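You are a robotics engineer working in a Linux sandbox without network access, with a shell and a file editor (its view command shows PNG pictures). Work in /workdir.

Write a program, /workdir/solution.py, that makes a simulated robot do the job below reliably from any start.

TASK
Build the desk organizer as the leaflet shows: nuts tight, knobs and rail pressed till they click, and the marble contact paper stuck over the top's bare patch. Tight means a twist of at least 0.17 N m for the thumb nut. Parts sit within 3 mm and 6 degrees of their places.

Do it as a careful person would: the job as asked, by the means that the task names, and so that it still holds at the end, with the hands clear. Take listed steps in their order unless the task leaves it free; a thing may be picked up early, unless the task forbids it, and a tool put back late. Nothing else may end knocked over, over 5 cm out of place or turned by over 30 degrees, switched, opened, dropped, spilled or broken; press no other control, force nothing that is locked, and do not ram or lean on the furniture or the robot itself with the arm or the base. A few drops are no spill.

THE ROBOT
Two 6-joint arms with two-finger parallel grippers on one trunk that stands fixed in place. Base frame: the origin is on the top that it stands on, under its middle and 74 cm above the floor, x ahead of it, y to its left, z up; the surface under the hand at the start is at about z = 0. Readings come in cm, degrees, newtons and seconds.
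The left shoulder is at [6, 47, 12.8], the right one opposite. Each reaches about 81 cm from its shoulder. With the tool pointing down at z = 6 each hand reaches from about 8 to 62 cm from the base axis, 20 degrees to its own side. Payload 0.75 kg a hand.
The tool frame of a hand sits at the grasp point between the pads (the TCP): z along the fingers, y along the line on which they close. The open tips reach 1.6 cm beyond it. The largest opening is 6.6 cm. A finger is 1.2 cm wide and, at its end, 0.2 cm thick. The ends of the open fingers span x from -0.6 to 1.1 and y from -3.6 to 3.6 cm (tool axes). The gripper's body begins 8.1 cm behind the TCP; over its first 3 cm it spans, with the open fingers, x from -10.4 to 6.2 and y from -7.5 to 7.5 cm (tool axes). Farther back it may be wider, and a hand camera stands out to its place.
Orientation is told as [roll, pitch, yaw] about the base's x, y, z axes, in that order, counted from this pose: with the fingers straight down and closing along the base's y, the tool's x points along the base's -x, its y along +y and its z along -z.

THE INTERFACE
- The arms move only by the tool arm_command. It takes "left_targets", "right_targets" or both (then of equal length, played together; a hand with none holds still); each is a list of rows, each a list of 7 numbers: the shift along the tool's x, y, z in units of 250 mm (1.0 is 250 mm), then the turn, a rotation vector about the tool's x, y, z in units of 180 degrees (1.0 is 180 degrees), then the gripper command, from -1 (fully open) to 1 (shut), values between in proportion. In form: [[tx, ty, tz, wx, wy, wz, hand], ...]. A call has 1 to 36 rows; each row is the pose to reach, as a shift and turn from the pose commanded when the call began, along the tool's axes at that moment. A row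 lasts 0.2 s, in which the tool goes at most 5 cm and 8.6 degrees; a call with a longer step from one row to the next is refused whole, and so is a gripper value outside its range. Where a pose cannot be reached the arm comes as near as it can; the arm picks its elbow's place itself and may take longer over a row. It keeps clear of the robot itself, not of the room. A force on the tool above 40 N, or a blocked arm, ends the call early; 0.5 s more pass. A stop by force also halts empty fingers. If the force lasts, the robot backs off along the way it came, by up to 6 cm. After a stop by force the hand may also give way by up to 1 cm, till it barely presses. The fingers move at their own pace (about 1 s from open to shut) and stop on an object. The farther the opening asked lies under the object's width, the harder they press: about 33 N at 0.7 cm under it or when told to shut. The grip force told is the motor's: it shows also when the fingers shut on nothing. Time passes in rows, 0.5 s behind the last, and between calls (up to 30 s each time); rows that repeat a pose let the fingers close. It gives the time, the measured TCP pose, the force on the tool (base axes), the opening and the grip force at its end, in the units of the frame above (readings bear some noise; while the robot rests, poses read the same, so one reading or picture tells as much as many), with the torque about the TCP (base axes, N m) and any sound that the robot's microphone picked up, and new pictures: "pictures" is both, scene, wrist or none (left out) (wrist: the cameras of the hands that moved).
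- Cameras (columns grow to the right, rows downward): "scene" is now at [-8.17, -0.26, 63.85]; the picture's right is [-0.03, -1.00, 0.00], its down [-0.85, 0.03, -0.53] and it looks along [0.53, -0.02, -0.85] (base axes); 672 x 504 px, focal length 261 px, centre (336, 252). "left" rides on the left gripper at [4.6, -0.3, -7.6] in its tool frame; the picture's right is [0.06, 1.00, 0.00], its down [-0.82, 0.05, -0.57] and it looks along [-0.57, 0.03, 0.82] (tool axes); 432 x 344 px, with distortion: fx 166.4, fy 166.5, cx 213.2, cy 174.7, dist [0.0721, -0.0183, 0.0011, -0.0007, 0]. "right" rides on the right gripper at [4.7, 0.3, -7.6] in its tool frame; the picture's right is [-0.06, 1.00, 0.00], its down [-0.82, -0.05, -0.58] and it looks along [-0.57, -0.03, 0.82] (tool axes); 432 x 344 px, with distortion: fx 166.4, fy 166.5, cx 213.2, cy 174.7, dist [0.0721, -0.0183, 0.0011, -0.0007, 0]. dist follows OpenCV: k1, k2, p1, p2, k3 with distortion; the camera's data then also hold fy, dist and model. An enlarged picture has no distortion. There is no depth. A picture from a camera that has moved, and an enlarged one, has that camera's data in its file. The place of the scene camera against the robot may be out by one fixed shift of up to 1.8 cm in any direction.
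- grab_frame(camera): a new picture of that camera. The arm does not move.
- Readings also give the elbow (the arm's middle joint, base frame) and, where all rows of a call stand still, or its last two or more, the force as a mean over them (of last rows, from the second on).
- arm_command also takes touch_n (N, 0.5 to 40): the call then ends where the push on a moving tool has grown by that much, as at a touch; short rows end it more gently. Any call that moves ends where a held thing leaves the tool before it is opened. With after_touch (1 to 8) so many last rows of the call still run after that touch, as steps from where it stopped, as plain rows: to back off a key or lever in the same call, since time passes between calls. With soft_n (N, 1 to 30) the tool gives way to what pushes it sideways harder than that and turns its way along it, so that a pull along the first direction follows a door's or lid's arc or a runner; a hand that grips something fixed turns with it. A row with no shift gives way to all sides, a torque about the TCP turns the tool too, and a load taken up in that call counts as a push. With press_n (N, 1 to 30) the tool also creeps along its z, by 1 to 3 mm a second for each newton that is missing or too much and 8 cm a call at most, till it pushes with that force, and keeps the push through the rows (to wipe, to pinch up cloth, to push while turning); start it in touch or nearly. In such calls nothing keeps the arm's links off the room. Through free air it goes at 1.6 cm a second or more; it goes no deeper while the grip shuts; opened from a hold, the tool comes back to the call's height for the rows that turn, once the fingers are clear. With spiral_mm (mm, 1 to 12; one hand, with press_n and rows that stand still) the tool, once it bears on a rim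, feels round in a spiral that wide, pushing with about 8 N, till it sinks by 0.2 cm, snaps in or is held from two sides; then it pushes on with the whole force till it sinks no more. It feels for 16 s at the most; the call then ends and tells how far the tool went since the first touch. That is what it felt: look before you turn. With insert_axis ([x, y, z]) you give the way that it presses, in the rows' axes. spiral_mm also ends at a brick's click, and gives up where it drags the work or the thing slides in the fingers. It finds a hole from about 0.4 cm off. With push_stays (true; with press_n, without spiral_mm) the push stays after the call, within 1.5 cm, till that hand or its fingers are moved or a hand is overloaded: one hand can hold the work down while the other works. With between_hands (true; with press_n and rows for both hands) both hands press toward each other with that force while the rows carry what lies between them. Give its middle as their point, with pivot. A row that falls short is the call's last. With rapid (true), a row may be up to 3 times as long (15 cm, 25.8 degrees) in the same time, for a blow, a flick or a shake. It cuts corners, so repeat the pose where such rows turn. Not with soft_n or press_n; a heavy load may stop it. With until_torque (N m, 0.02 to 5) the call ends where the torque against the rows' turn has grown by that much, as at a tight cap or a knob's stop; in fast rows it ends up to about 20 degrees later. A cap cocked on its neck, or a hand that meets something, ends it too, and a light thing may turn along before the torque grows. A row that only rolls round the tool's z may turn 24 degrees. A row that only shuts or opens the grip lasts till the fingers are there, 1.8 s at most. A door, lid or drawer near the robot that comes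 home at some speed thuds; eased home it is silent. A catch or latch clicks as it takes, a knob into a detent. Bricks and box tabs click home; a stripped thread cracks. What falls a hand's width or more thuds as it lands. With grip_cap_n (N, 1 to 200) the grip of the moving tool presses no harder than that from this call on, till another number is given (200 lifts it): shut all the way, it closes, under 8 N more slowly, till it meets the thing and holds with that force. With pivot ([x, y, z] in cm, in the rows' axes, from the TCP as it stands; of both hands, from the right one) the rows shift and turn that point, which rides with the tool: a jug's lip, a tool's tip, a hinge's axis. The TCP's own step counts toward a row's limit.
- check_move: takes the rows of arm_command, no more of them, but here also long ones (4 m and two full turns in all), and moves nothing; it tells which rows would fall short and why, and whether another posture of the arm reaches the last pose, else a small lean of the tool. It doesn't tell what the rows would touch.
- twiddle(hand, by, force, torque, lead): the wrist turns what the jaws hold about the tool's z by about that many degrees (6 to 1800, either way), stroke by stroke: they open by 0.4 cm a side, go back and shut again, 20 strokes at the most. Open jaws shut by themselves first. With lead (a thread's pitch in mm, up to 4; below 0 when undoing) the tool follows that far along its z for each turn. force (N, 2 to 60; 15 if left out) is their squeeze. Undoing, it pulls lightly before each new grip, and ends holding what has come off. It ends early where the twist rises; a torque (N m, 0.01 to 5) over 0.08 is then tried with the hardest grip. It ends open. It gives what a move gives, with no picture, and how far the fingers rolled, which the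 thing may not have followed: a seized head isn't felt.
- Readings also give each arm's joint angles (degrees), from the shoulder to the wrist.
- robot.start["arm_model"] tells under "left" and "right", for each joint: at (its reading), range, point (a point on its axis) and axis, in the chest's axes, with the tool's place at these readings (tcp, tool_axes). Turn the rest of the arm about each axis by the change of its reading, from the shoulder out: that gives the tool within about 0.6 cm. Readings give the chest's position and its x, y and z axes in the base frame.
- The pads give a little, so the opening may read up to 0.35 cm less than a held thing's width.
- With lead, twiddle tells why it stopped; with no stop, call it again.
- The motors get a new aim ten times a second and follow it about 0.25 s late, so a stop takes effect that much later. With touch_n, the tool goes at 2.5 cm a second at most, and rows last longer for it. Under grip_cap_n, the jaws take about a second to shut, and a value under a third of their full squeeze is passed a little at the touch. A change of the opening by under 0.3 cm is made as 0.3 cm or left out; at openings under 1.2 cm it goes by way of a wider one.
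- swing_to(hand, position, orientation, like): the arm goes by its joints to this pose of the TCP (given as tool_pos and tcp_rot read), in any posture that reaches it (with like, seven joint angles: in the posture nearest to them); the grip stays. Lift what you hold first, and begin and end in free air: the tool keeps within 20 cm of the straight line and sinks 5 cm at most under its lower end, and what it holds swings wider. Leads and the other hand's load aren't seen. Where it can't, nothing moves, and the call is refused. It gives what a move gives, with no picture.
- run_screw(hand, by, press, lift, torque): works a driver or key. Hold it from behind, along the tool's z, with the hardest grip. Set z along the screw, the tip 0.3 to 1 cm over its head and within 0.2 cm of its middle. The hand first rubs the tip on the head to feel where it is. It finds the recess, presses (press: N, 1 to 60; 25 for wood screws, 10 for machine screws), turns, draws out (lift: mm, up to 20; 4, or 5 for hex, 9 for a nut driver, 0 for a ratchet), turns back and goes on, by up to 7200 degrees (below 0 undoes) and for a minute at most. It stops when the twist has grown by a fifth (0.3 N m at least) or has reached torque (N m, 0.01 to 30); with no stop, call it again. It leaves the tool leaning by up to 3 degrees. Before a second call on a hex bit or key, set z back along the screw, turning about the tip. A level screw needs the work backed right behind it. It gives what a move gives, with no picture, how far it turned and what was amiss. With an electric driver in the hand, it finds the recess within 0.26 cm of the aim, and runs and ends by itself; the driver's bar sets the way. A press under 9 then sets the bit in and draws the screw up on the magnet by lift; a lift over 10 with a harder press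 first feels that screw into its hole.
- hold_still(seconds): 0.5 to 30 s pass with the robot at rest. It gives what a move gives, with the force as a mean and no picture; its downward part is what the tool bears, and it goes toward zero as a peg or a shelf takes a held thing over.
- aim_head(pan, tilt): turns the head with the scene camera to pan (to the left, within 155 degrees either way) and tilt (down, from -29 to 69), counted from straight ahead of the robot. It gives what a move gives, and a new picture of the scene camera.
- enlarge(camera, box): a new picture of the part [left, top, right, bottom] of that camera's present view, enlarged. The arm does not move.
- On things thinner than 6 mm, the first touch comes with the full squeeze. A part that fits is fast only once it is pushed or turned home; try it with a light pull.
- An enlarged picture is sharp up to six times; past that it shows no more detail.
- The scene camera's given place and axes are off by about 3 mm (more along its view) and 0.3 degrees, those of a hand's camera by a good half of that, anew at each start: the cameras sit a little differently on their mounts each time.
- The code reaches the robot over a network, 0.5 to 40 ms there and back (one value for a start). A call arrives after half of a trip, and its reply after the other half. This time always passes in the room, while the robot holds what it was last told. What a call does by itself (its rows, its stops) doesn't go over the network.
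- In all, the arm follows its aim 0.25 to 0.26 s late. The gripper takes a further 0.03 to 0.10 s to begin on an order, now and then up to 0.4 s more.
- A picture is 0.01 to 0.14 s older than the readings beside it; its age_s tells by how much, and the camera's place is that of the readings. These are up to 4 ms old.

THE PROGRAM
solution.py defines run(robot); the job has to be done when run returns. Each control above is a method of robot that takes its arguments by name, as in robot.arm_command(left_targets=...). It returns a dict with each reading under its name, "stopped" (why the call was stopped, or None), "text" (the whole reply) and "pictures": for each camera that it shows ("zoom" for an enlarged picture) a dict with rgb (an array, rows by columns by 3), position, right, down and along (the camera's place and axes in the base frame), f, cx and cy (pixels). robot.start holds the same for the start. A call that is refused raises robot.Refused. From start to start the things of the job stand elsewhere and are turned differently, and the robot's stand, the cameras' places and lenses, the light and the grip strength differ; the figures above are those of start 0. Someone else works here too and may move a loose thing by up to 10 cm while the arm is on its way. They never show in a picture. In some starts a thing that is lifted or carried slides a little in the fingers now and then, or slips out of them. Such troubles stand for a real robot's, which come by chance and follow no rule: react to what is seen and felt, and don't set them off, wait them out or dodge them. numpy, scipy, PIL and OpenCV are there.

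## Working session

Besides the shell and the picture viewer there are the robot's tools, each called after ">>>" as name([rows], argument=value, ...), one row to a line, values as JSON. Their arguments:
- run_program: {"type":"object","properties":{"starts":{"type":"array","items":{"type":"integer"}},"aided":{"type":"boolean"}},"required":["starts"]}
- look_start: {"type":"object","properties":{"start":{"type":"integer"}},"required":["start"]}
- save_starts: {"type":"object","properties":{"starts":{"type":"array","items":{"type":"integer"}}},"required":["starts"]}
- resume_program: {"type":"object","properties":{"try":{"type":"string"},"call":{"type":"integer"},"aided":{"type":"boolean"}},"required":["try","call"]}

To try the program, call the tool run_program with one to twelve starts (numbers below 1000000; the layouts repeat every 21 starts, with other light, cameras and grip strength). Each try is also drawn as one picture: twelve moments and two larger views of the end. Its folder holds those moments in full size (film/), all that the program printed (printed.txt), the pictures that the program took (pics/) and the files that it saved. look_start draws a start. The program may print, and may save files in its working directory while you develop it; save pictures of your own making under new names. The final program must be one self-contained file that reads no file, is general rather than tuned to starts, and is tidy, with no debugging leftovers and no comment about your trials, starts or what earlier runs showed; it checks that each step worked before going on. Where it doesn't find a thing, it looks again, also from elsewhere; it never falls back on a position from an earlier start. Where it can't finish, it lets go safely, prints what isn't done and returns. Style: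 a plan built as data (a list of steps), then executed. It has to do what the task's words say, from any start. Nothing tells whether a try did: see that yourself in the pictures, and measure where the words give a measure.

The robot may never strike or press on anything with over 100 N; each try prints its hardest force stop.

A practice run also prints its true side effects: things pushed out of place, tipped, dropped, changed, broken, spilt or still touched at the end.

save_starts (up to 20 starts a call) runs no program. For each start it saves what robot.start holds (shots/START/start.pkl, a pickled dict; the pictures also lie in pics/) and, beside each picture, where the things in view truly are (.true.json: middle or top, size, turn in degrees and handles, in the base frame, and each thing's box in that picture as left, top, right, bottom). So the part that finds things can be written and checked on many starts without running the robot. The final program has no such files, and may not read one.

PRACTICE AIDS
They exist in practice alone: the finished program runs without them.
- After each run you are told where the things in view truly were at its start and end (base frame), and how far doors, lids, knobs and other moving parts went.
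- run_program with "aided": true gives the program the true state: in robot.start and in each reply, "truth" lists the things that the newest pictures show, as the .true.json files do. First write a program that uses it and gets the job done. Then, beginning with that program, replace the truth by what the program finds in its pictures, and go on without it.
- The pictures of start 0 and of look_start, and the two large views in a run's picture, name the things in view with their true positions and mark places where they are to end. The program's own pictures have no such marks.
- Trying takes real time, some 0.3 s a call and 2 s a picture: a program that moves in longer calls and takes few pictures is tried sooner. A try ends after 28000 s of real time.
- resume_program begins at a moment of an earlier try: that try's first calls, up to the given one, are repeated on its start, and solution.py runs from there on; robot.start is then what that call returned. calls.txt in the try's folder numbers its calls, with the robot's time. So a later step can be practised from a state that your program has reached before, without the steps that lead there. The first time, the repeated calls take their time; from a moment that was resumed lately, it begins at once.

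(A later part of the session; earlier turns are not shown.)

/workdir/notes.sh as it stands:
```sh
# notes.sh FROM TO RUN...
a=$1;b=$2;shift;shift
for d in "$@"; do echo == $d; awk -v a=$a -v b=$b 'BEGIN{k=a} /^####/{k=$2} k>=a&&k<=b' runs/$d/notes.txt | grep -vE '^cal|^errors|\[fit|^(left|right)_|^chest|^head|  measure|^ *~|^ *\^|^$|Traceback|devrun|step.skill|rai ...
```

View /workdir/m.png

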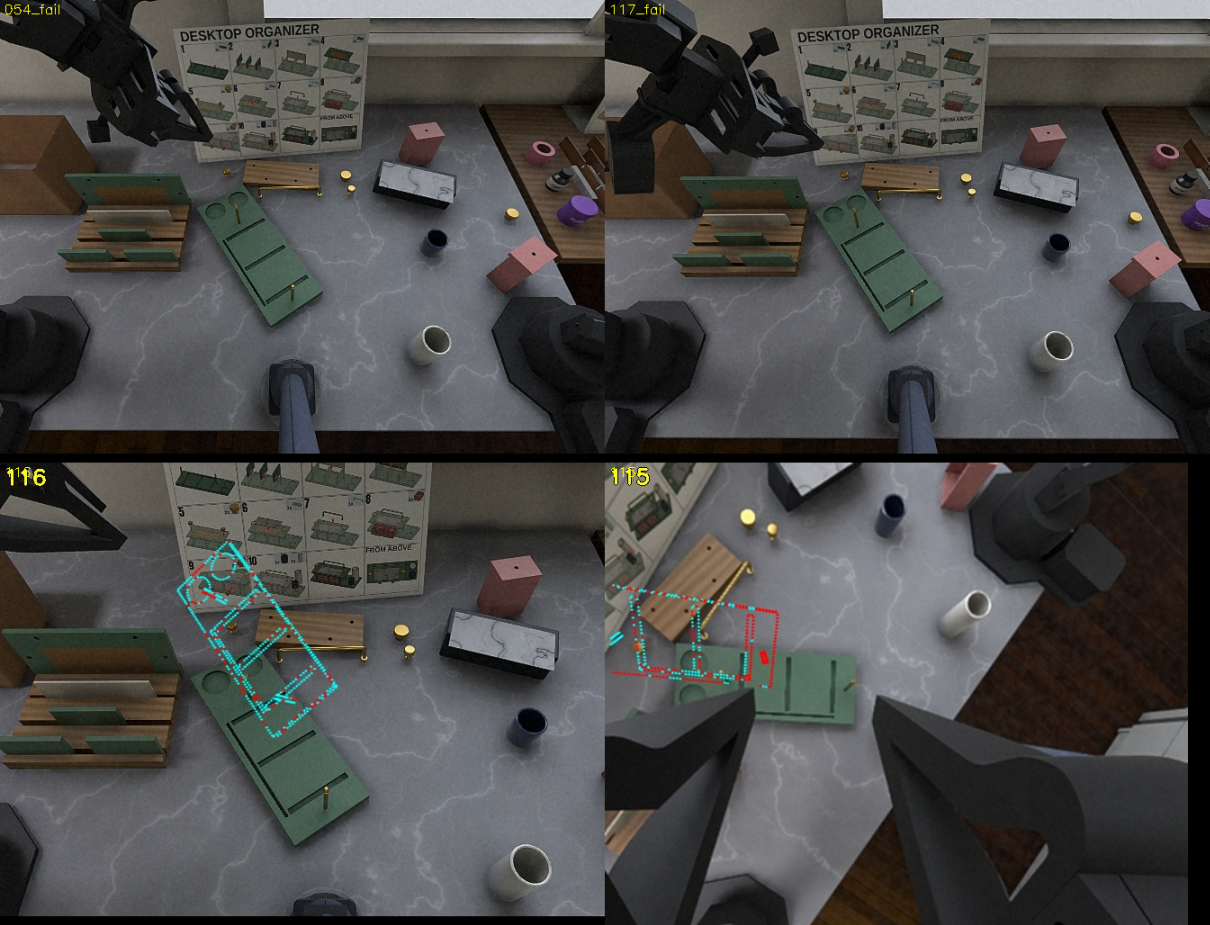

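```bash
cd /workdir; grep -n "    def " src/e_shop.py | tr '\n' ' '; echo; awk '/def clearances/,/def watch/' src/e_shop.py; awk '/def lose/,/^$/' src/e_shop.py; grep -n "left the tool" -A5 runs/062_start119/log.txt runs/061_start101/log.txt | grep -E "swing|left the" | cut -c1-230
```

```text
36:    def __init__(self, robot): 50:    def of_kind(self, *kinds): 53:    def loose(self, *kinds): 56:    def seated(self, kind, seat): 60:    def lose(self, part): 66:    def set_base(self, place): 74:    def scene_pose(self, errors=None): 77:    def look(self, points, arm=None, border=1.0): 95:    def overview(self): 108:    def balance(self, view, greys): 118:    def mask_arms(self, view, owner): 132:    def blocks(self, *but, margin=0.1): 135:    def freedom(self, part, doubt, first, rides): 152:    def measure(self, views, doubts, least=FOUND): 185:    def holder(self, part): 188:    def put(self, part, place): 200:    def camera_for(self, numbers, arm, q): 206:    def adjust(self, records, base): 212:        def miss(record, numbers): 234:    def locate_camera(self, view, shape, place, spread, reach, blocks=()): 246:    def viewpoints(self, arm): 263:    def calibrate(self, arms): 294:    def watch(self, arm, points, side, rises=(25, 40, 55), beside=()): 316:    def clearances(self, arm, path, opening=None, load=None, but=(), partner=True): 336:    def room(self, arm, path, opening=None, load=None): 339:    def free_way(self, arm, start, end, opening): 362:    def detours(self, arm, start, end): 369:    def travel(self, arm, q, opening=None, rest=0): 389:    def retire(self, arm): 393:    def clear_view(self): 403:    def nearest_arms(self, points): 
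    def clearances(self, arm, path, opening=None, load=None, but=(), partner=True):
        """How near the hand, its load and the forearm come to each part along a path of joint angles.
        The desk's top and the other arm are given under None, the fixtures under FIXED."""
        local, radii = hand_points(arm.width if opening is None else opening)
        if load is not None:
            local, radii = np.concatenate([local, load]), np.append(radii, np.zeros(len(load)))
        radii = np.append(radii, [3.8] * 12)
        spans = [4] * 12 + [12, 8 if load is None else 4 + norm(load, axis=1).max()]
        rows = [(None, *box) for box in [DESK_TOP] + arm.partner.boxes() * partner] + [(FIXED, *box) for box in self.fixtures]
        rows += [(part, *box) for part in self.parts if part is not arm.held and part not in but
                 and (part.kind != "paper" or part.seat is None)
                 for box in part.shape.blocks(part.pose, 0.0)]
        owners, places, halves = (np.array(column, kind) for column, kind in zip(zip(*rows), (object, float, float)))
        least = np.full(len(rows), 5.0)
        for q in path:
            points, spine = arm.body(q, local)
            near = distances(spine, places, halves, spans) < least
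            least[near] = np.minimum(least[near], distances(points, places[near], halves[near], radii))
        return {owners[k]: least[k] for k in np.argsort(-least)}

    def room(self, arm, path, opening=None, load=None):
        return min(self.clearances(arm, path, opening, load).values())

    def free_way(self, arm, start, end, opening):
        """Postures from start to end, raised at the shoulder over whatever is in between, and the room at each; or None."""
        load = arm.held.bulk(arm.held.grasp) if arm.held else None
        count = int(max(np.abs(end - start).max() / 6, gap(arm.tool_at(start), arm.tool_at(end))[0] / 2.5)) + 2
        straight = np.linspace(start, end, count)
        ends = [min(self.room(arm, [q], opening, load), 3.0) - 0.3 for q in (start, end)]
        places = np.array([arm.tool_at(q)[:3, 3] for q in straight])
        slope = min(0.2, 0.015 * count)
        wanted = np.minimum(2.7, np.minimum(ends[0] + slope * norm(places - places[0], axis=1),
                                            ends[1] + slope * norm(places - places[-1], axis=1)))
        steps, shoulder = np.abs(np.arange(count) - np.arange(count)[:, None]), np.eye(6)[1]
        raises, rooms, tried = np.zeros(count), np.zeros(count), np.full(count, -1.0)
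        while (raises != tried).any():
            for k in np.flatnonzero(raises != tried):
                rooms[k], tried[k] = self.room(arm, [straight[k] - raises[k] * shoulder], opening, load), raises[k]
            raises = (raises + 3 * (rooms < wanted) - 2.5 * np.maximum(steps - 1, 0)).max(axis=1)
            if raises.max() > 45:
                return None
        for q, height, room in zip((start, end), raises[[0, -1]], ends):
            if self.room(arm, q - np.arange(0, height + 1, 1.5)[:, None] * shoulder, opening, load) < min(room - 0.1, 0.4):
                return None
        return [*zip(straight - raises[:, None] * shoulder, np.minimum(rooms, np.append(ends[0], rooms[:-1]))), (end, ends[1])]

    def detours(self, arm, start, end):
        """Lists of postures to pass on the way, the shortest first: some beside either end, some drawn up."""
        first, last = ([[], *([near] for aside in (lifted(T, 6), T @ shift(z=-6), shift(-9, 0, 3) @ T)
                              if (near := arm.solve(aside, q, 50)) is not None)] for q in (start, end) for T in [arm.tool_at(q)])
        high = [np.where([1, 0, 0, 0, 0, 1], q, Arm.REST) for q in (start, end)]
        return sorted((a + b + c for b in ([], high[:1], high[1:], high) for a in first for c in last), key=len)

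    def travel(self, arm, q, opening=None, rest=0):
        """Takes the arm to a posture by its joints."""
        arm.exit = []
        if not arm.aim_known:
            with contextlib.suppress(self.robot.Refused):
                arm.swing(arm.q)
        if opening is not None:
            arm.opening = opening
        way = functools.cache(lambda start, end: self.free_way(arm, np.array(start), np.array(end), max(arm.width, arm.opening)))
        for detour in self.detours(arm, arm.goal, q):
            ways = list(itertools.starmap(way, itertools.pairwise(map(tuple, [arm.goal, *detour, q]))))
            if all(ways):
                path, rooms = zip(*sum(ways, []))
                arm.play(path, np.interp(rooms, [1.5, 4.5], [8, 24]), rest)
                if np.abs(arm.q - q).max() > 6:
                    note('posture missed', arm.q, q)
                    arm.swing(q)
                return
        raise Trouble(f"the {arm.name} arm finds no free way")

    def retire(self, arm):
        if np.abs(arm.q - Arm.REST).max() > 5:
            self.travel(arm, Arm.REST)

    def clear_view(self):
        """Takes both arms to rest, the higher hand first."""
        for arm in sorted(self.arms, key=lambda arm: -arm.tool[2, 3]):
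            try:
                self.retire(arm)
            except Trouble:
                arm.back_off(2.5)
        for arm in self.arms:
            self.retire(arm)

    def nearest_arms(self, points):
        return sorted(self.arms, key=lambda arm: norm(points.mean(axis=0) - arm.kin.shoulder))


def SHOW(*_):
    pass


RECORD = SHOW


def note(*words):
    print(*(np.round(w, 2) if isinstance(w, (np.ndarray, float)) else w for w in words))
    def lose(self, part):
        """Notes that a part is gone, and may have fallen over."""
        self.lost.add(part.kind)
        if part is not self.base:
            self.parts.remove(part)

runs/062_start119/log.txt:88:88 t181.9 arm_command {'right_targets': 8} stopped in row 8 (right hand): the held thing left the tool; the commanded pose is now the measured one right joints allow a turn about the tool's z of: [120.
runs/062_start119/log.txt-93-93 t184.3 swing_to {'hand': 'right', 'position': [32.4, -10.1, 12.4], 'orientation': [-0.0, -4.8, 2.0], 'like': [56.2, 19.7, 0.0, 85.4, -4.0, 73.7, 55.2]}  
runs/061_start101/log.txt:89:89 t162.8 arm_command {'left_targets': 36} stopped in row 20 (left hand): the held thing left the tool; the commanded pose is now the measured one left joints allow a turn about the tool's z of: [200.0
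runs/061_start101/log.txt-93-93 t164.5 swing_to {'hand': 'left', 'position': [18.0, 14.7, 45.1], 'orientation': [-23.3, -41.5, -34.6], 'like': [70.9, -21.1, 0.0, 80.0, -2.5, 75.8, 27.0]}  
```

```bash
cd /workdir; cat src/d_arm.py | sed -n 20,291p
```

```text
class Trouble(Exception):
    """A step did not go as meant."""


class OutOfReach(Trouble):
    """An arm cannot go on in its posture."""


class Missed(Trouble):
    """A part has not found its hole."""


def finger_points(opening, side, levels=FINGER[:, 0]):
    low, high, inner, outer = (np.interp(-levels, -FINGER[:, 0], FINGER[:, k]) for k in range(1, 5))
    return np.concatenate([np.column_stack([x, side * (opening / 2 + y), levels])
                           for x in (low, (low + high) / 2, high) for y in (inner, outer)])


HAND_POINTS = np.concatenate([grid_points(low, high, 1.9) for low, high in HAND_BOXES])


@functools.lru_cache(maxsize=None)
def hand_points(opening):
    """Points all over the hand, and the room that each of them needs."""
    levels = np.array([1.6, 1.1, 0.6, 0.0, -0.7, -1.5, -2.4, -3.4, -4.5, -5.5, -6.5])
    fingers = np.concatenate([finger_points(opening, side, levels) for side in (-1, 1)])
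    return np.concatenate([fingers, HAND_POINTS]), np.append(0.025 * (1.6 - fingers[:, 2]), [0.8] * len(HAND_POINTS))


def hand_boxes(tool, opening):
    reach = opening / 2 + 2.5
    corners = [*HAND_BOXES, [[-2.6, -reach, -8.1], [2.5, reach, -1.5]], [[-1, 1.3 - reach, -1.5], [1.3, reach - 1.3, 1.6]]]
    return [(tool @ pose(np.mean(c, axis=0)), np.ptp(c, axis=0) / 2) for c in corners]


def beam(a, b, half_width):
    """The box around a link from a to b."""
    return frame((a + b) / 2, b - a, cross(EZ, b - a) + 1e-6), np.array([half_width, half_width, norm(b - a) / 2])


def tolerance(axis, across, along, angle):
    """Weights for errors in a pose: one for so many cm across or along an axis, or for so many degrees."""
    weights = np.diag([1 / across] * 3 + [1 / angle] * 3)
    weights[:3, :3] += np.outer(axis, axis) * (1 / along - 1 / across)
    return weights


class Arm:
    # Unknowns of the calibration: joint offsets, shift and tilt of the arm's foot, pose of its camera.
    SPREAD = np.array([1.2, 0.6, 0.5, 3.5, 2.5, 2.5, 0.25, 0.25, 0.25, 0.1, 0.1, 0.17, 0.17, 0.25, 0.17, 0.17, 0.17])
    # Degrees by which each joint trails its command: through friction, and per newton metre of weight.
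    BAND = np.array([0.2, 0.55, 0.3, 0.08, 0.06, 0.27])
    GIVE = np.array([0.7, 0.23, 0.23, 1.0, 0.64, 1.4])
    REST = np.array([-20.0, -25.0, 92.0, 0.0, 110.0, 0.0])

    def __init__(self, robot, name):
        self.robot, self.name = robot, name
        start = robot.start
        self.kin = Kinematics(start["arm_model"][name], np.array(start["chest position"]))
        self.errors = np.zeros(len(self.SPREAD))
        self.held = self.hold = self.partner = None
        # Poses that lead out of the work in hand, and postures in which it has failed.
        self.exit, self.shunned = [], []
        self.heard = ""
        self.read(start)
        self.mount = inv(self.kin.forward(self.q)) @ camera_pose(start["pictures"][name])
        self.opening = OPEN
        self.forget_aim()

    # -- where it is --

    def read(self, reply):
        axes = Rotation.from_euler("xyz", reply[self.name + "_tcp_rot"], degrees=True).as_matrix()
        self.q = np.array(reply[self.name + "_joint angles"], float)[Kinematics.JOINTS]
        finer = self.kin.nearest(pose(reply[self.name + "_tool_pos"], axes) @ TOOL_DOWN, self.q)
        if finer is not None and np.abs(finer - self.q).max() < 3:
            self.q = finer
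        self.width = reply[self.name + "_grip_width"]
        self.heard += " ".join(line for line in reply["text"].splitlines() if line.startswith("heard"))
        self.tool = self.tool_at(self.q)
        if self.held:
            self.held.pose = self.tool @ self.held.grasp

    def foot(self, errors):
        return twist(np.append(errors[6:11], 0))

    def tool_at(self, q, errors=None):
        errors = self.errors if errors is None else errors
        return self.foot(errors) @ self.kin.forward(q + errors[:6])

    def camera_in_hand(self, errors=None):
        return self.mount @ twist((self.errors if errors is None else errors)[11:])

    def postures(self, T, margin=5.0):
        found = [q - self.errors[:6] for q in self.kin.postures(inv(self.foot(self.errors)) @ T, margin)]
        return [q for q in found if q[2] > 22 and self.kin.slack(q) > margin / 2]

    def solve(self, T, near, within=100):
        """The joint angles for a pose close to the posture near, or None."""
        found = [q for q in self.postures(T, 1.0) if np.abs(q - near).max() < within]
        return min(found, key=lambda q: norm(q - near), default=None)

    def follow(self, poses, q):
        """Joint angles along straight lines through the poses, or None where they cannot be reached."""
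        path, last = [], self.tool_at(q)
        for T in poses:
            distance, angle = gap(last, T)
            count = int(max(distance / 2.5, angle / 8)) + 1
            for k in range(count):
                q = self.solve(blend(last, T, (k + 1) / count), q)
                if q is None:
                    return None
                path.append(q)
            last = T
        return path

    def links(self, q):
        _, points, _ = self.kin.chain(q + self.errors[:6])
        return [beam(points[1], points[2], 4.5), beam(points[2], points[3], 3.6)]

    def body(self, q, local):
        """These points of the hand and twelve along the forearm, in a posture; and a few along the middle of both."""
        tool, joints, _ = self.kin.chain(q + self.errors[:6])
        tool = self.foot(self.errors) @ tool
        forearm = np.linspace(joints[2], apply(tool, [0, 0, -20]), 12)
        return np.vstack([apply(tool, local), forearm]), np.vstack([forearm, apply(tool, [[0, 0, -11], [0, 0, -3]])])

    def boxes(self, q=None):
        """The boxes that the arm fills now, or in a posture."""
        q = self.q if q is None else q
        return hand_boxes(self.tool_at(q), self.width) + self.links(q)

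    # -- moving --

    def sag(self, q):
        tool, points, axes = self.kin.chain(q)
        centres = np.array([(points[1] + 2 * points[2]) / 3, 0.4 * points[2] + 0.6 * points[3],
                            points[3] + 9 * tool[:3, 2]])
        weights = np.array([5.43, 5.0, 5.15]) * (np.arange(6)[:, None] <= [1, 2, 4])
        levers = (weights[..., None] * (centres - points[:, None])).sum(axis=1) / 100
        return -self.GIVE * (axes[:, 0] * levers[:, 1] - axes[:, 1] * levers[:, 0])

    def forget_aim(self):
        """After a call that chose its own way, the last command is taken to be where the arm rests."""
        self.goal, self.side, self.bias = self.q.copy(), np.zeros(6), np.zeros(6)
        self.aim = self.kin.forward(self.q - self.sag(self.q))
        self.aim_known = False

    def send(self, aims, **options):
        """One call with these commanded poses as its rows."""
        grip = float(np.clip(1 - 2 * self.opening / OPEN, -1, 1))
        rows = [(twist_of(inv(self.aim) @ T) / [25, 25, 25, 180, 180, 180]).tolist() + [grip] for T in aims]
        reply = self.robot.arm_command(**{self.name + "_targets": rows}, **options)
        self.aim = aims[-1]
        if "hand out of reach" in reply["text"]:
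            reply["stopped"] = reply["stopped"] or "it fell short"
        for arm in (self, self.partner):
            arm.read(reply)
        if reply["stopped"] or "press_n" in options:
            self.forget_aim()
        if "now the measured one" in (reply["stopped"] or ""):
            self.aim = self.kin.forward(self.q)
        return reply

    def play(self, path, speed=22.0, rest=0, exact=False, **options):
        """Runs through a list of joint angles at speed cm/s at most."""
        aims, place = [], self.kin.forward(self.goal)
        path, lengths = np.array([self.goal, *path]), [0.0]
        for before, q, pace in zip(path, path[1:], np.resize(speed, len(path))):
            last, place = place, self.kin.forward(q)
            distance, angle = gap(last, place)
            lengths.append(lengths[-1] + max(distance / (0.2 * pace), angle / 7.5, np.abs(q - before).max() / 10, 1e-6))
            lengths[-1] = np.ceil(lengths[-1]) if exact else lengths[-1]
        for length in np.linspace(0, lengths[-1], int(np.ceil(lengths[-1])) + 1)[1:]:
            q = np.array([np.interp(length, lengths, column) for column in path.T])
            self.side = np.clip(self.side + (q - self.goal) / 0.03, -1, 1)
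            self.bias *= np.exp(-np.abs(q - self.goal).max() / 30)
            self.goal = q
            last, aim = aims[-1] if aims else self.aim, self.kin.forward(q - self.sag(q) + self.BAND * self.side + self.bias)
            distance, angle = gap(last, aim)
            count = int(max(distance / 4.9, angle / 8.5)) + 1
            aims += [blend(last, aim, (k + 1) / count) for k in range(count)]
        aims += aims[-1:] * rest
        for first in range(0, len(aims), 36):
            reply = self.send(aims[first:first + 36], **options)
            if reply["stopped"] and not options:
                raise (OutOfReach if "short" in reply["stopped"] else Trouble)(f"the {self.name} arm was stopped: {reply['stopped']}")
            if reply["stopped"]:
                break
        return reply

    def swing(self, q):
        aim = self.kin.forward(q - self.sag(q))
        angles = Rotation.from_matrix((aim @ TOOL_DOWN)[:3, :3]).as_euler("xyz", degrees=True)
        self.read(self.robot.swing_to(hand=self.name, position=aim[:3, 3].tolist(), orientation=angles.tolist(),
                                      like=np.insert(q, 2, 0).tolist()))
        self.forget_aim()
        self.goal, self.aim, self.aim_known = q.copy(), aim, True

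    def move(self, *poses, speed=10.0, **options):
        """Goes in straight lines through the poses."""
        path = self.follow(poses, self.goal)
        if path is None:
            raise OutOfReach(f"the {self.name} arm does not reach that far")
        return self.play(path, speed, exact=True, **options)

    def levers(self, point):
        """Shift of a point of the tool, and turn of the tool, for a degree at each joint."""
        jacobian = self.kin.jacobian(self.q + self.errors[:6])
        jacobian[:3] += np.radians(np.cross(jacobian[3:].T, self.tool[:3, :3] @ point)).T
        return jacobian

    def surest_step(self, change, point, weights):
        """The joint step for a small change of pose that leaves the least to the joints' friction."""
        choices, levers, wanted = [], weights @ self.levers(point), weights @ change
        for moved in itertools.product((0, 1), (0, 1), (0, 1), (1,), (1,), (0, 1)):
            effect = levers * moved
            step = np.linalg.solve(effect.T @ effect + 0.3 * np.eye(6), effect.T @ wanted)
            doubt = (0.03 + 0.3 * self.BAND * (step * self.side < 0)) * norm(effect, axis=0)
            choices.append((norm(wanted - effect @ step) ** 2 + doubt @ doubt, step))
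        return min(choices, key=lambda choice: choice[0])[1]

    def take_stock(self):
        """Learns from where the joints have come to rest how far they trail their commands."""
        if np.greater(gap(self.tool_at(self.goal), self.tool), (1.5, 5)).any():
            raise Trouble(f"something is in the way of the {self.name} arm")
        self.bias = np.clip(self.bias + self.goal - self.q, -1.5, 1.5)
        self.goal = self.q.copy()

    def settle(self, T, point, weights, tries=4):
        """Nudges the arm till a point of the tool is where the pose T puts it."""
        for _ in range(tries):
            miss = np.concatenate([apply(T, point) - apply(self.tool, point), rotvec_of(T @ inv(self.tool))])
            self.take_stock()
            if np.abs(weights @ miss).max() < 1:
                return
            self.play([self.q + self.surest_step(miss, point, weights)], rest=1)

    def nudge(self, point, changes, weights):
        """Shifts a point of the tool and turns the tool by a few small amounts, all counted from the present goal."""
        steps = [self.surest_step(np.resize(np.append(change, [0] * 3), 6), point, weights) for change in changes]
        self.play([self.goal + step for step in steps], speed=2, exact=True)

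    def back_off(self, distance):
        """Draws the hand back along its fingers, as straight as the arm can."""
        path = self.follow([self.tool @ shift(z=-distance)], self.goal)
        change = np.append(-distance * self.tool[:3, 2], np.zeros(3))
        self.play(path or [self.q + self.surest_step(change, TIP, tolerance(EZ, 0.2, 0.2, 3))], 6)

    def push(self, point, force, rows=4):
        """Winds up the joints so that a point of the tool pushes with this force; the next move ends it."""
        wind = self.GIVE * (force @ self.levers(point)[:3]) / np.radians(100)
        onward = self.surest_step(np.append(force, np.zeros(3)) / 3, point, tolerance(EZ, 0.03, 0.03, 0.5))
        aim = self.kin.forward(self.q - self.sag(self.q) + self.bias + wind + self.BAND * np.clip(onward, -1, 1))
        self.goal = self.q.copy()
        return self.send([blend(self.aim, aim, (k + 1) / rows) for k in range(rows)])

    @property
    def rolled(self):
        return self.kin.sense * self.q[5]

    def roll(self, angle, step=22.0, **options):
        """Turns the hand about its own axis."""
        count = int(abs(angle) / step) + 1
        self.goal[5] += self.kin.sense * angle
        self.side[5] = np.sign(self.kin.sense * angle)
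        return self.send([self.aim @ turn(EZ, angle * (k + 1) / count) for k in range(count)], **options)

    def grip(self, opening, **options):
        self.opening = opening
        self.send([self.aim] * 2, **options)
        return self.width
```

```bash
cd /workdir; sed -n 1,200p dev/fake.py | cut -c1-170 | head -90; grep -n '"base"' src/f_plan.py | cut -c1-200
```

```text
# kinematic stand-in for the robot: checks planning on the saved layouts
import sys;sys.path.insert(0,'/workdir/dev')
from boot import *
import h_steps,g_skills,f_plan,e_survey
class Fake:
    class Refused(Exception): pass
    def __init__(s,n):
        s.start=pickle.load(open(f'/workdir/shots/{n}/start.pkl','rb'));s.t=0;s.state=dict(s.start)
    def set(s,arm,aim,near):
        s.aims[arm.name]=aim;q=arm.kin.nearest(aim,near)
        if q is None: print('UNREACHABLE aim');q=near
        q=q+arm.sag(q);T=arm.kin.forward(q);h=arm.name
        s.state.update({h+'_tool_pos':T[:3,3],h+'_tcp_rot':Rotation.from_matrix((T@TOOL_DOWN)[:3,:3]).as_euler('xyz',degrees=True),h+'_joint angles':np.insert(q,2,0),'tex
    def arm_command(s,left_targets=None,right_targets=None,**k):
        arm=s.desk.left if left_targets else s.desk.right;rows=left_targets or right_targets;s.t+=.5+.2*len(rows)
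        s.set(arm,s.aims[arm.name]@twist(np.array(rows[-1][:6])*[25,25,25,180,180,180]),arm.goal)
        s.state[arm.name+'_grip_width']=max(arm.opening,s.w.get(arm.name,0) if arm.held or s.picking is arm else 2.4 if any(f.name in('regrip','tighten_nuts','wind') for 
        s.state[arm.name+'_torque']=[0,0,.5 if any(f.name=='tighten_nuts' for f in traceback.extract_stack()) else .1]
        return s.state
    def swing_to(s,hand,position,orientation,like):
        s.set(getattr(s.desk,hand),pose(position,Rotation.from_euler('xyz',orientation,degrees=True).as_matrix())@TOOL_DOWN,np.array(like)[Kinematics.JOINTS]);return s.st
Arm.BAND=Arm.BAND*0
Desk.look=lambda *a,**k:None
Desk.measure=lambda *a:True
real=g_skills.pick
g_skills.confirm=lambda *a:None
def fpick(desk,part,stop):
    r=desk.robot;r.picking=stop.arm;r.w[stop.arm.name]=stop.hold.width-.1
    try: real(desk,part,stop)
    finally: r.picking=False
g_skills.pick=fpick
EXTRA={0:('knob',53,30),4:('knob',55,-33),7:('nut',45,-25),12:('knob',53,-1)}
def make(n):
    r=Fake(n);desk=r.desk=Desk(r);r.aims={};r.w={};r.picking=False
    for a in desk.arms: a.swing(Arm.REST)
    desk.parts=pickle.load(open(f'/workdir/cache/parts{n}.pkl','rb'));desk.base=desk.parts[0]
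    rng=np.random.default_rng(n+100*int(os.environ.get('SEED',0)))
    for p in desk.parts*bool(int(os.environ.get('SEED',0))): p.pose=nudged(p.pose,on_desk(rng.normal(size=3)*[.5,.5,1]))
    if n in EXTRA and missing(desk,EXTRA[n][0]): desk.parts.append(Part(EXTRA[n][0],shift(*EXTRA[n][1:])))
    desk.fixtures += [(pose(bag.pose[:3, 3]) @ place, half) for bag in desk.of_kind("bag") for place, half in SURROUNDINGS]
    if os.environ.get('RUN'):
        import boot
        d=boot.load(type('R',(),{'start':{},'Refused':Exception})(),'/workdir/runs/'+os.environ['RUN']+'.pkl')
        desk.parts,desk.base,desk.fixtures=d.parts,d.base,d.fixtures
    return desk
if __name__=='__main__':
    LAST=[];ras=f_plan.all_stops
    def fas(*a): LAST.append(a);return ras(*a)
    for m in (f_plan,g_skills,h_steps): m.all_stops=fas
    verbose='-v' in sys.argv
    for n in [int(a) for a in sys.argv[1:] if a.isdigit()]:
        log=[]
        def nt(*w):
            if verbose and not w[0].startswith(' '): print(*(np.round(x,1) if isinstance(x,(np.ndarray,float)) else x for x in w))
            if w[0]=='leg': log.append(f"{w[1][:4]}{'' if w[2] else '*'}{w[3][0].upper()}{w[4]:.0f}")
            if w[0]=='trial': log.append(f'<{w[1][0]:.0f},{w[1][1]:.0f},{w[2]:.0f}:{w[3].sum():.0f}>')
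            if w[0]=='park': log.append('PARK:'+w[1])
            if w[0]=='reach': log.append(f"({w[2][0].upper()}{w[3]:.0f})")
        for m in (e_shop,g_skills,h_steps,f_plan): m.note=nt
        desk=make(n);t0=time.process_time()
        for step in PLAN[int(os.environ.get('FIRST',1)):int(os.environ.get('LAST',99))+1]:
            t=time.process_time()
            try: perform(desk,step);desk.clear_view()
            except Exception as e:
                log.append(f'\n   !!{step.name}: {e} '+'>'.join(f'{f.name}:{f.lineno}' for f in traceback.extract_tb(e.__traceback__)[2:])+'\n')
                if not isinstance(e,(Trouble,ValueError)): break
                if '-w' in sys.argv:
                    import why
                    r=desk.robot;r.n=0;save(desk,f'/tmp/f{n}')
                    print('base',desk.base.pose[:2,3],[(p.kind,p.pose[:3,3].round(),round(yaw_of(p.pose))) for p in desk.loose(*SMALL) if p.kind==step.kind or p.kind in s
                    for a in LAST[-2:]*('reach' in str(e) and 'far' not in str(e)): print(a[1].kind,a[2].places[0][:3,3]);why.why(*a[:4],short=True)
                    break
                for a in desk.arms: a.held=None;a.swing(Arm.REST)
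                if step.seat is not None and desk.loose(step.kind):
                    desk.loose(step.kind)[0].seat=step.seat;desk.set_base(desk.base.pose)
            if time.process_time()-t>6: log.append(f'[{time.process_time()-t:.0f}s]')
        print(n,' '.join(l for l in log if not (l[-1] in '0123' and not l[-2].isdigit()) and not (l[0]=='(' and l[-2] in '0123')),f'sim {desk.robot.t:.0f} cpu {time.proce
47:    "base": fan([MIDDLE + STUD_X, 0, 2.8], -EZ, EX, 0.6, 2.0, [0]),
92:EXITS = {"base": [shift(z=3), shift(z=7)], "paper": PEEL}
```

```bash
cd /workdir; sh notes.sh 19 20 062_start106 | cut -c1-190 | head -70; sed -n 1128,1176p runs/062_start106/log.txt | grep -v enlarge | cut -c1-250
```

```text
== 062_start106
#### 19 press the right knob in call 1091 t 1434.1 real 2889 cpu 236
 keeper rack .0 [. .]
 keeper stand .0 [. .]
leg knob True right 5.5 2.64 [35.02 11.31 135.71 70.22 55.14 42.48] [85.05 41.11 73.72 -41.14 83.55 92.36] []
 gripped knob 1.63 [-.06 .05 .1 -.25 -.08 .17]
 seen [.2 -.09 2.19 -.04 .1 -.45]
 lined [.02 -.01 -. -.27 .35 -.1]
 seen [-.03 -.1 1.2 -.63 .8 .06]
 lined [-.03 . -.03 -.43 .69 -.11]
reach top left .0 [63.06 36.62 61.86 -.25 82.14 5.56] []
 seen [-.16 -. 1.13 -.2 .86 -.11]
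 lined [. .04 -.07 -.13 .1 -.13]
 seen [.01 .03 .86 -.01 .29 -.13]
 lined [.01 .03 -.04 -.01 .29 -.13]
 feel [-.01 -.07 .6]
 feel [-.16 -.1 .22]
 press 3 [22.56 .58 4.74] [-2.1, 1.3, -1.6] 
 press 6 [22.61 .61 4.78] [-4.6, 4.0, -1.5] 
 press 8 [22.67 .61 4.81] [-7.0, 4.3, -1.4] 
 press 10 [22.68 .62 4.82] [-7.2, 2.0, -.8] 
 press 12 [22.69 .62 4.82] [-7.4, 1.9, -2.6] 
 seen [-.27 -.15 -.17 -.18 -.12 .95]
 self.arm.nudge(self.part.grasp[:3, 3], ring + [axes @ home], tolerance(axes[:, 2], .03, .1, .3 if wiggle else 2.0))
 self.play([self.goal + step for step in steps], speed=2, exact=True)
 raise (OutOfReach if "short" in reply["stopped"] else Trouble)(f"the {self.name} arm was stopped: {reply['stopped']}")
d_arm.OutOfReach: the right arm was stopped: it fell short
 TRUE knob [.7 -5.5 4.1] yaw 6 tilt 89 [3.1, 5.1]
 TRUE knob [-7.5 -5.6 4.] yaw -180 tilt 90 [2.7, 5.2]
 keeper rack .0 [. .]
 keeper stand .0 [. .]
 desk.travel(stop.arm, path[-1], opening, rest=1)
 arm.play(path, np.interp(rooms, [1.5, 4.5], [8, 24]), rest)
 raise (OutOfReach if "short" in reply["stopped"] else Trouble)(f"the {self.name} arm was stopped: {reply['stopped']}")
d_arm.Trouble: the right arm was stopped: stopped in row 18 (right hand): the force on the tool passed its limit at 44 N (the readings are from after the stop); the comma
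 TRUE knob [29.31 21.84 3.5] yaw 40 tilt 90 [2.5, 4.5]
 TRUE knob [-7.5 -.35 11.7] yaw -140 tilt 2 [10.4, 13.1]
 keeper rack .0 [. .]
 keeper stand .0 [. .]
gone {'knob'}
 tried knob .6 [54.43 -32.72 2.] [('knob', .62), ('knob', .75), ('nut', .38), ('knob', .62), ('knob', .6), ('knob', .47)]
 tried knob .43 [68.35 -54.06 2.] [('knob', .34), ('knob', .32), ('knob', .35), ('knob', .33), ('knob', .37), ('knob', .32)]
 tried knob .35 [70.37 -55.28 2.] [('nut', .3), ('knob', .28)]
 tried knob .35 [43.15 9.55 2.] [('knob', .64)]
 tried knob .35 [59.13 -54.35 2.] [('knob', .27), ('knob', .25), ('knob', .21), ('knob', .15), ('knob', .16), ('knob', .21)]
 tried knob .33 [61.92 -54.41 2.] [('knob', .37), ('nut', .14), ('knob', .18), ('knob', .19)]
park knob [56.71 -31.78] [48.3 -39.75]
 pick(desk, part, take)
 confirm(desk, part, arm)
d_arm.Trouble: the knob is not where it was
 TRUE knob [29.33 21.64 3.5] yaw 40 tilt 90 [2.5, 4.5]
 TRUE knob [-7.52 -.16 11.6] yaw -140 tilt 0 [10.3, 12.9]
 keeper rack .0 [. .]
 keeper stand .0 [. .]
gone {'knob'}
 tried knob .6 [54.43 -32.49 2.] [('knob', .62), ('knob', .72), ('knob', .52), ('nut', .48), ('knob', .56), ('knob', .6)]
 tried knob .36 [43.15 9.55 2.] [('knob', .67)]
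 tried knob .35 [68.35 -54.06 2.] [('knob', .41), ('knob', .4), ('knob', .27), ('nut', .19), ('knob', .35), ('knob', .2)]
 tried knob .34 [64.46 -54.43 2.] [('knob', .31), ('knob', .22), ('knob', .34), ('knob', .25), ('knob', .24), ('knob', .25)]
 tried knob .3 [56.94 -54.43 2.] [('knob', .22), ('knob', .27), ('knob', .07)]
 tried knob .28 [59.56 -54.41 2.] [('knob', .24), ('knob', .21), ('knob', .24), ('knob', .17), ('knob', .16), ('knob', .06)]
park knob [56.8 -31.71] [48.3 -39.75]
 pick(desk, part, take)
 confirm(desk, part, arm)
d_arm.Trouble: the knob is not where it was
 TRUE knob [28.68 22.08 3.5] yaw 38 tilt 90 [2.5, 4.5]
 TRUE knob [-7.52 -.16 11.6] yaw -140 tilt 0 [10.3, 12.9]
 keeper rack .0 [. .]
 keeper stand .0 [. .]
gone {'knob'}
1128 t1481.5 arm_command {'right_targets': 2}  right joints allow a turn about the tool's z of: [80.0, -260.0]
1129 t1484.0 arm_command {'right_targets': 10}  right joints allow a turn about the tool's z of: [80.0, -260.0]
1130 t1485.3 arm_command {'right_targets': 4}  right joints allow a turn about the tool's z of: [80.0, -260.0]
1131 t1486.7 arm_command {'right_targets': 4}  right joints allow a turn about the tool's z of: [80.0, -260.0]
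1132 t1488.0 arm_command {'right_targets': 4}  right joints allow a turn about the tool's z of: [80.0, -260.0]
1133 t1489.1 arm_command {'right_targets': 4}  right hand out of reach, approached as far as the arm can: row 3 (row 3: the arm would meet the other arm; short by 0.3 cm and 0.0 degrees) | right joints allow a turn about the tool's z of: [80.0, -260.
1134 t1489.9 arm_command {'right_targets': 4}  right hand out of reach, approached as far as the arm can: row 1 (row 1: the arm would meet the other arm; short by 1.0 cm and 1.0 degrees) | right joints allow a turn about the tool's z of: [80.0, -260.
1135 t1491.2 arm_command {'right_targets': 4}  right joints allow a turn about the tool's z of: [80.0, -260.0]
1139 t1493.5 arm_command {'right_targets': 11}  right hand out of reach, approached as far as the arm can: row 6 (row 6: the arm would meet the other arm; short by 0.3 cm and 1.0 degrees) | right joints allow a turn about the tool's z of: [0.0, -260.
1141 t1493.5 grab_frame {'camera': 'scene'}  taken
1142 t1494.6 arm_command {'right_targets': 2}  right joints allow a turn about the tool's z of: [0.0, -260.0]
1143 t1496.9 arm_command {'right_targets': 9}  right hand out of reach, approached as far as the arm can: row 9 (row 9: the arm would meet the other arm; short by 0.8 cm and 0.0 degrees) | right joints allow a turn about the tool's z of: [0.0, -260.0
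1144 t1498.4 arm_command {'left_targets': 5}  left joints allow a turn about the tool's z of: [180.0, -170.0]
1145 t1502.9 arm_command {'left_targets': 19}  left joints allow a turn about the tool's z of: [170.0, -170.0]
1146 t1503.7 swing_to {'hand': 'right', 'position': [22.9, -1.6, 7.4], 'orientation': [-23.6, -38.3, 11.0], 'like': [85.3, 39.6, 0.0, 73.5, -40.7, 87.3, 91.6]}  
1147 t1508.2 arm_command {'right_targets': 21} stopped in row 16 (right hand): the held thing left the tool; the commanded pose is now the measured one right joints allow a turn about the tool's z of: [130.0, -210.0] | heard: thud | stopped in row 16
1148 t1509.3 arm_command {'right_targets': 3}  right joints allow a turn about the tool's z of: [130.0, -210.0]
1149 t1510.1 swing_to {'hand': 'right', 'position': [37.5, -38.9, 33.0], 'orientation': [-12.1, -11.5, -16.5], 'like': [24.6, -4.5, 0.0, 78.4, -17.2, 106.1, 37.3]}  
1150 t1511.6 arm_command {'right_targets': 5}  right joints allow a turn about the tool's z of: [170.0, -170.0]
1172 t1525.0 arm_command {'right_targets': 18} stopped in row 18 (right hand): the force on the tool passed its limit at 44 N (the readings are from after the stop); the commanded pose is now the measured one right joints allow a turn about the tool'
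1174 t1525.0 grab_frame {'camera': 'scene'}  taken
1175 t1526.0 arm_command {'right_targets': 2}  right joints allow a turn about the tool's z of: [60.0, -280.0] | stops so far: 1, the hardest at 44 N
1176 t1526.7 swing_to {'hand': 'right', 'position': [30.5, -10.5, 14.0], 'orientation': [2.2, -46.0, -10.7], 'like': [75.0, 14.1, 0.0, 102.5, -50.2, 67.7, 106.3]}  stops so far: 1, the hardest at 44 N
```

```bash
cd /workdir; sed -n 1100,1147p runs/062_start106/log.txt | grep -n "heard" | grep -o "^[0-9:]* t[0-9.]*\|heard.\{0,60\}"; grep -l "meet the other arm" runs/06[012]_*/log.txt; grep -h "hand out of reach" runs/06[012]_*/log.txt | grep -o "(row [0-9]*: [^;]*" | sed 's/row [0-9]*//' | sort | uniq -c; awk '/^def best_stop/,/^def take_site/' src/f_plan.py | head -90; awk '/^def touches/,/^$/' src/f_plan.py; awk '/^def fan/,/^$/' src/f_plan.py
```

```text
40:1139 t1493.5
heard: snap
48:1147 t1508.2
heard: thud | stopped in row 16 (right hand): the held thing left
runs/061_start85/log.txt
runs/061_start90/log.txt
runs/062_start106/log.txt
      3 (: the arm can't take that pose from this posture
     14 (: the arm would meet the other arm
def best_stop(desk, arm, part, hold, site, limit):
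    """The easiest way for an arm to have a part in this hold at a site, or None if all cost more than limit."""
    stops = [Stop(arm, hold, place @ spin, spin, site.way, q, strain(arm, q) + rank / len(site.places))
             for rank, place in enumerate(site.places) for spin in (ALIKE[part.kind] if hold.width else spins(1))
             for q in arm.postures(place @ spin @ hold.tool) if q[4] > 0 or part.kind != "paper"]
    best, hosts = None, {part} | set(desk.parts) - set(desk.loose(*SMALL, *FURNITURE * (part.kind in SMALL)))
    for stop in sorted(stops, key=lambda stop: stop.cost):
        if stop.cost >= limit:
            break
        path = stop.path = [stop.q]
        for T in [stop.tool @ shift(z=-3)] + [move @ stop.tool for move in stop.way]:
            path.append(None if path[-1] is None else arm.solve(T, path[-1], 100 if part.kind == "paper" else 60))
        if path[-1] is None:
            continue
        stop.cost += 5 * ramp(min(q[2] for q in path), 36, 22) ** 2 + 2 * ramp(min(map(arm.kin.slack, path)), 15, 0) ** 2
        rooms = {}
        load = part.bulk(inv(hold.tool)) if part.seat is None and gap(stop.place, part.pose)[0] > 0.1 else None
        for piece in (path[:1], path[1:]):
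            found = list(desk.clearances(arm, piece, hold.opening, None, [part], site.beside).items())
            if load is not None:
                loaded = desk.clearances(arm, piece, hold.opening, load, hosts, False)
                found += [(other, room - (other is not FIXED)) for other, room in loaded.items() if other]
            for other, room in found:
                rooms[other] = min(room, rooms.get(other, room))
            stop.blockers = [other for other, room in rooms.items() if room < 0.1]
            if not set(stop.blockers) <= set(desk.loose(*SMALL)):
                break
        else:
            stop.cost += 2 * ramp(min(room for room in rooms.values() if room >= 0.1), 0.9, 0.1) + 4 * len(stop.blockers)
            stop.cost += 6 * ramp(rooms[FIXED], 2.0, 0.1) ** 2
            if stop.cost < limit:
                best, limit = stop, stop.cost - 0.15
    return best


def all_stops(desk, part, site, arms, leeway):
    """The best stop for each arm and hold, as far as it comes within leeway of the very best."""
    stops, limit = [], 18.0
    for hold, arm in itertools.product(sorted(site.holds, key=lambda hold: hold.cost), arms):
        stop = hold.cost < limit and best_stop(desk, arm, part, hold, site, limit - hold.cost)
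        if stop:
            stop.cost += hold.cost
            stops.append(stop)
            limit = min(limit, stop.cost + leeway)
    return sorted(stops, key=lambda stop: stop.cost)


def free_spots(desk, part, near, count, avoid=(), turns=None):
    """Sites on the bare desk where a part can be put down, those first that are nearest to all the points near."""
    spots = SPOTS + EZ
    places, halves = (np.array(column) for column in zip(*desk.blocks(part), *desk.fixtures, *avoid))
    rooms = np.array([distances(spot[None], places, halves).min() for spot in spots]) - np.ptp(BULK[part.kind], axis=0).min() / 2
    costs = np.max([norm(spots[:, :2] - point[:2], axis=1) for point in near], axis=0) + 10 * ramp(rooms, 8, 1)
    turns = turns or [spin @ stance for stance in STANCES.get(part.kind, spins(1)) for spin in spins(1 if part.kind in ROUND else 18)]
    sites, open_ = [], (rooms > 2.3) & ~behind_boxes(spots, desk.scene_pose()[:3, 3], desk.blocks(part))
    while open_.any() and len(sites) < count:
        spot = spots[np.argmin(np.where(open_, costs, np.inf))]
        free = [T for T in shift(*spot[:2]) @ turns if distances(part.bulk(T), places, halves).min() > 2.0]
        sites += [Site(free)] if free else []
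        open_ &= norm(spots - spot, axis=1) > (4 + len(sites) / 3 if free else 2)
    return sites


def direct_leg(desk, part, takes, end):
    """The cost of the best way from one of the takes straight to the end, and its two stops."""
    best = (25.0, None, None)
    for take in takes:
        leave = take.hold in end.holds and best_stop(desk, take.arm, part, take.hold, end, best[0] - take.cost - 0.15)
        if leave:
            best = (take.cost + leave.cost, take, leave)
    return best


def meeting(desk, part, take, leave):
    """Two stops in free air at which the hand of take can pass a part to the hand of leave, or None."""
    second = apply(leave.hold.tool, hand_points(leave.hold.opening)[0])
    if take.arm is leave.arm or distances(second, *zip(*hand_boxes(take.hold.tool, take.hold.opening))).min() < 1.2:
        return None
    left, right = (apply(stop.hold.tool, -20 * EZ) for stop in sorted((take, leave), key=lambda stop: stop.arm.name))
    middle, pairs = (take.hold.tool + leave.hold.tool)[:3, 3] / 2, []
    level = TOOL_DOWN @ inv(frame(middle, middle - (left + right) / 2, left - right))
    for x, yaw, pitch, roll in itertools.product((26, 34), (-30, 0, 30), (-60, -30, 0), (-25, 0, 25)):
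        place = flat_pose(x, 0, yaw, 21) @ turn(EY, pitch) @ turn(EX, roll) @ level
        pairs += itertools.product(*(
            [Stop(stop.arm, stop.hold, place, np.eye(4), [pose(-5 * (place @ stop.hold.tool)[:3, 2])], q, strain(stop.arm, q), [])
             for q in stop.arm.postures(place @ stop.hold.tool, 15)] for stop in (take, leave)))
    return next((pair for pair in sorted(pairs, key=lambda pair: pair[0].cost + pair[1].cost)[:5] if all(
        min(desk.clearances(stop.arm, [stop.q], OPEN, None, [part], False).values()) > 3 for stop in pair)), None)


def touches(point, way, leans):
    """Shut fingers with their tips on a point of a part, which they are to push along way."""
    holds = []
    for lean, spin, roll in itertools.product(leans, spins(12), spins(4)):
        T = frame(point, way, np.roll(way, 1)) @ spin @ turn(EY, lean) @ roll
        reach = 0.45 * abs(way @ T[:3, 0]) + 0.2 * abs(way @ T[:3, 1])
        holds.append(Hold(pose(-reach * way) @ T @ pose(-TIP), 0.0, 0.0, (lean / 45) ** 2))
    return holds

def fan(point, inward, closing, width, play, leans, cost=0.0):
    """Holds with the pads at a point of a part, leaning about the line on which they close."""
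    return [Hold(frame(point, rotation(lean * closing) @ inward, side * closing) @ pose(-PAD), width,
                 min(width + play, OPEN), cost + (lean / 45) ** 2) for lean in leans for side in (-1, 1)]
```

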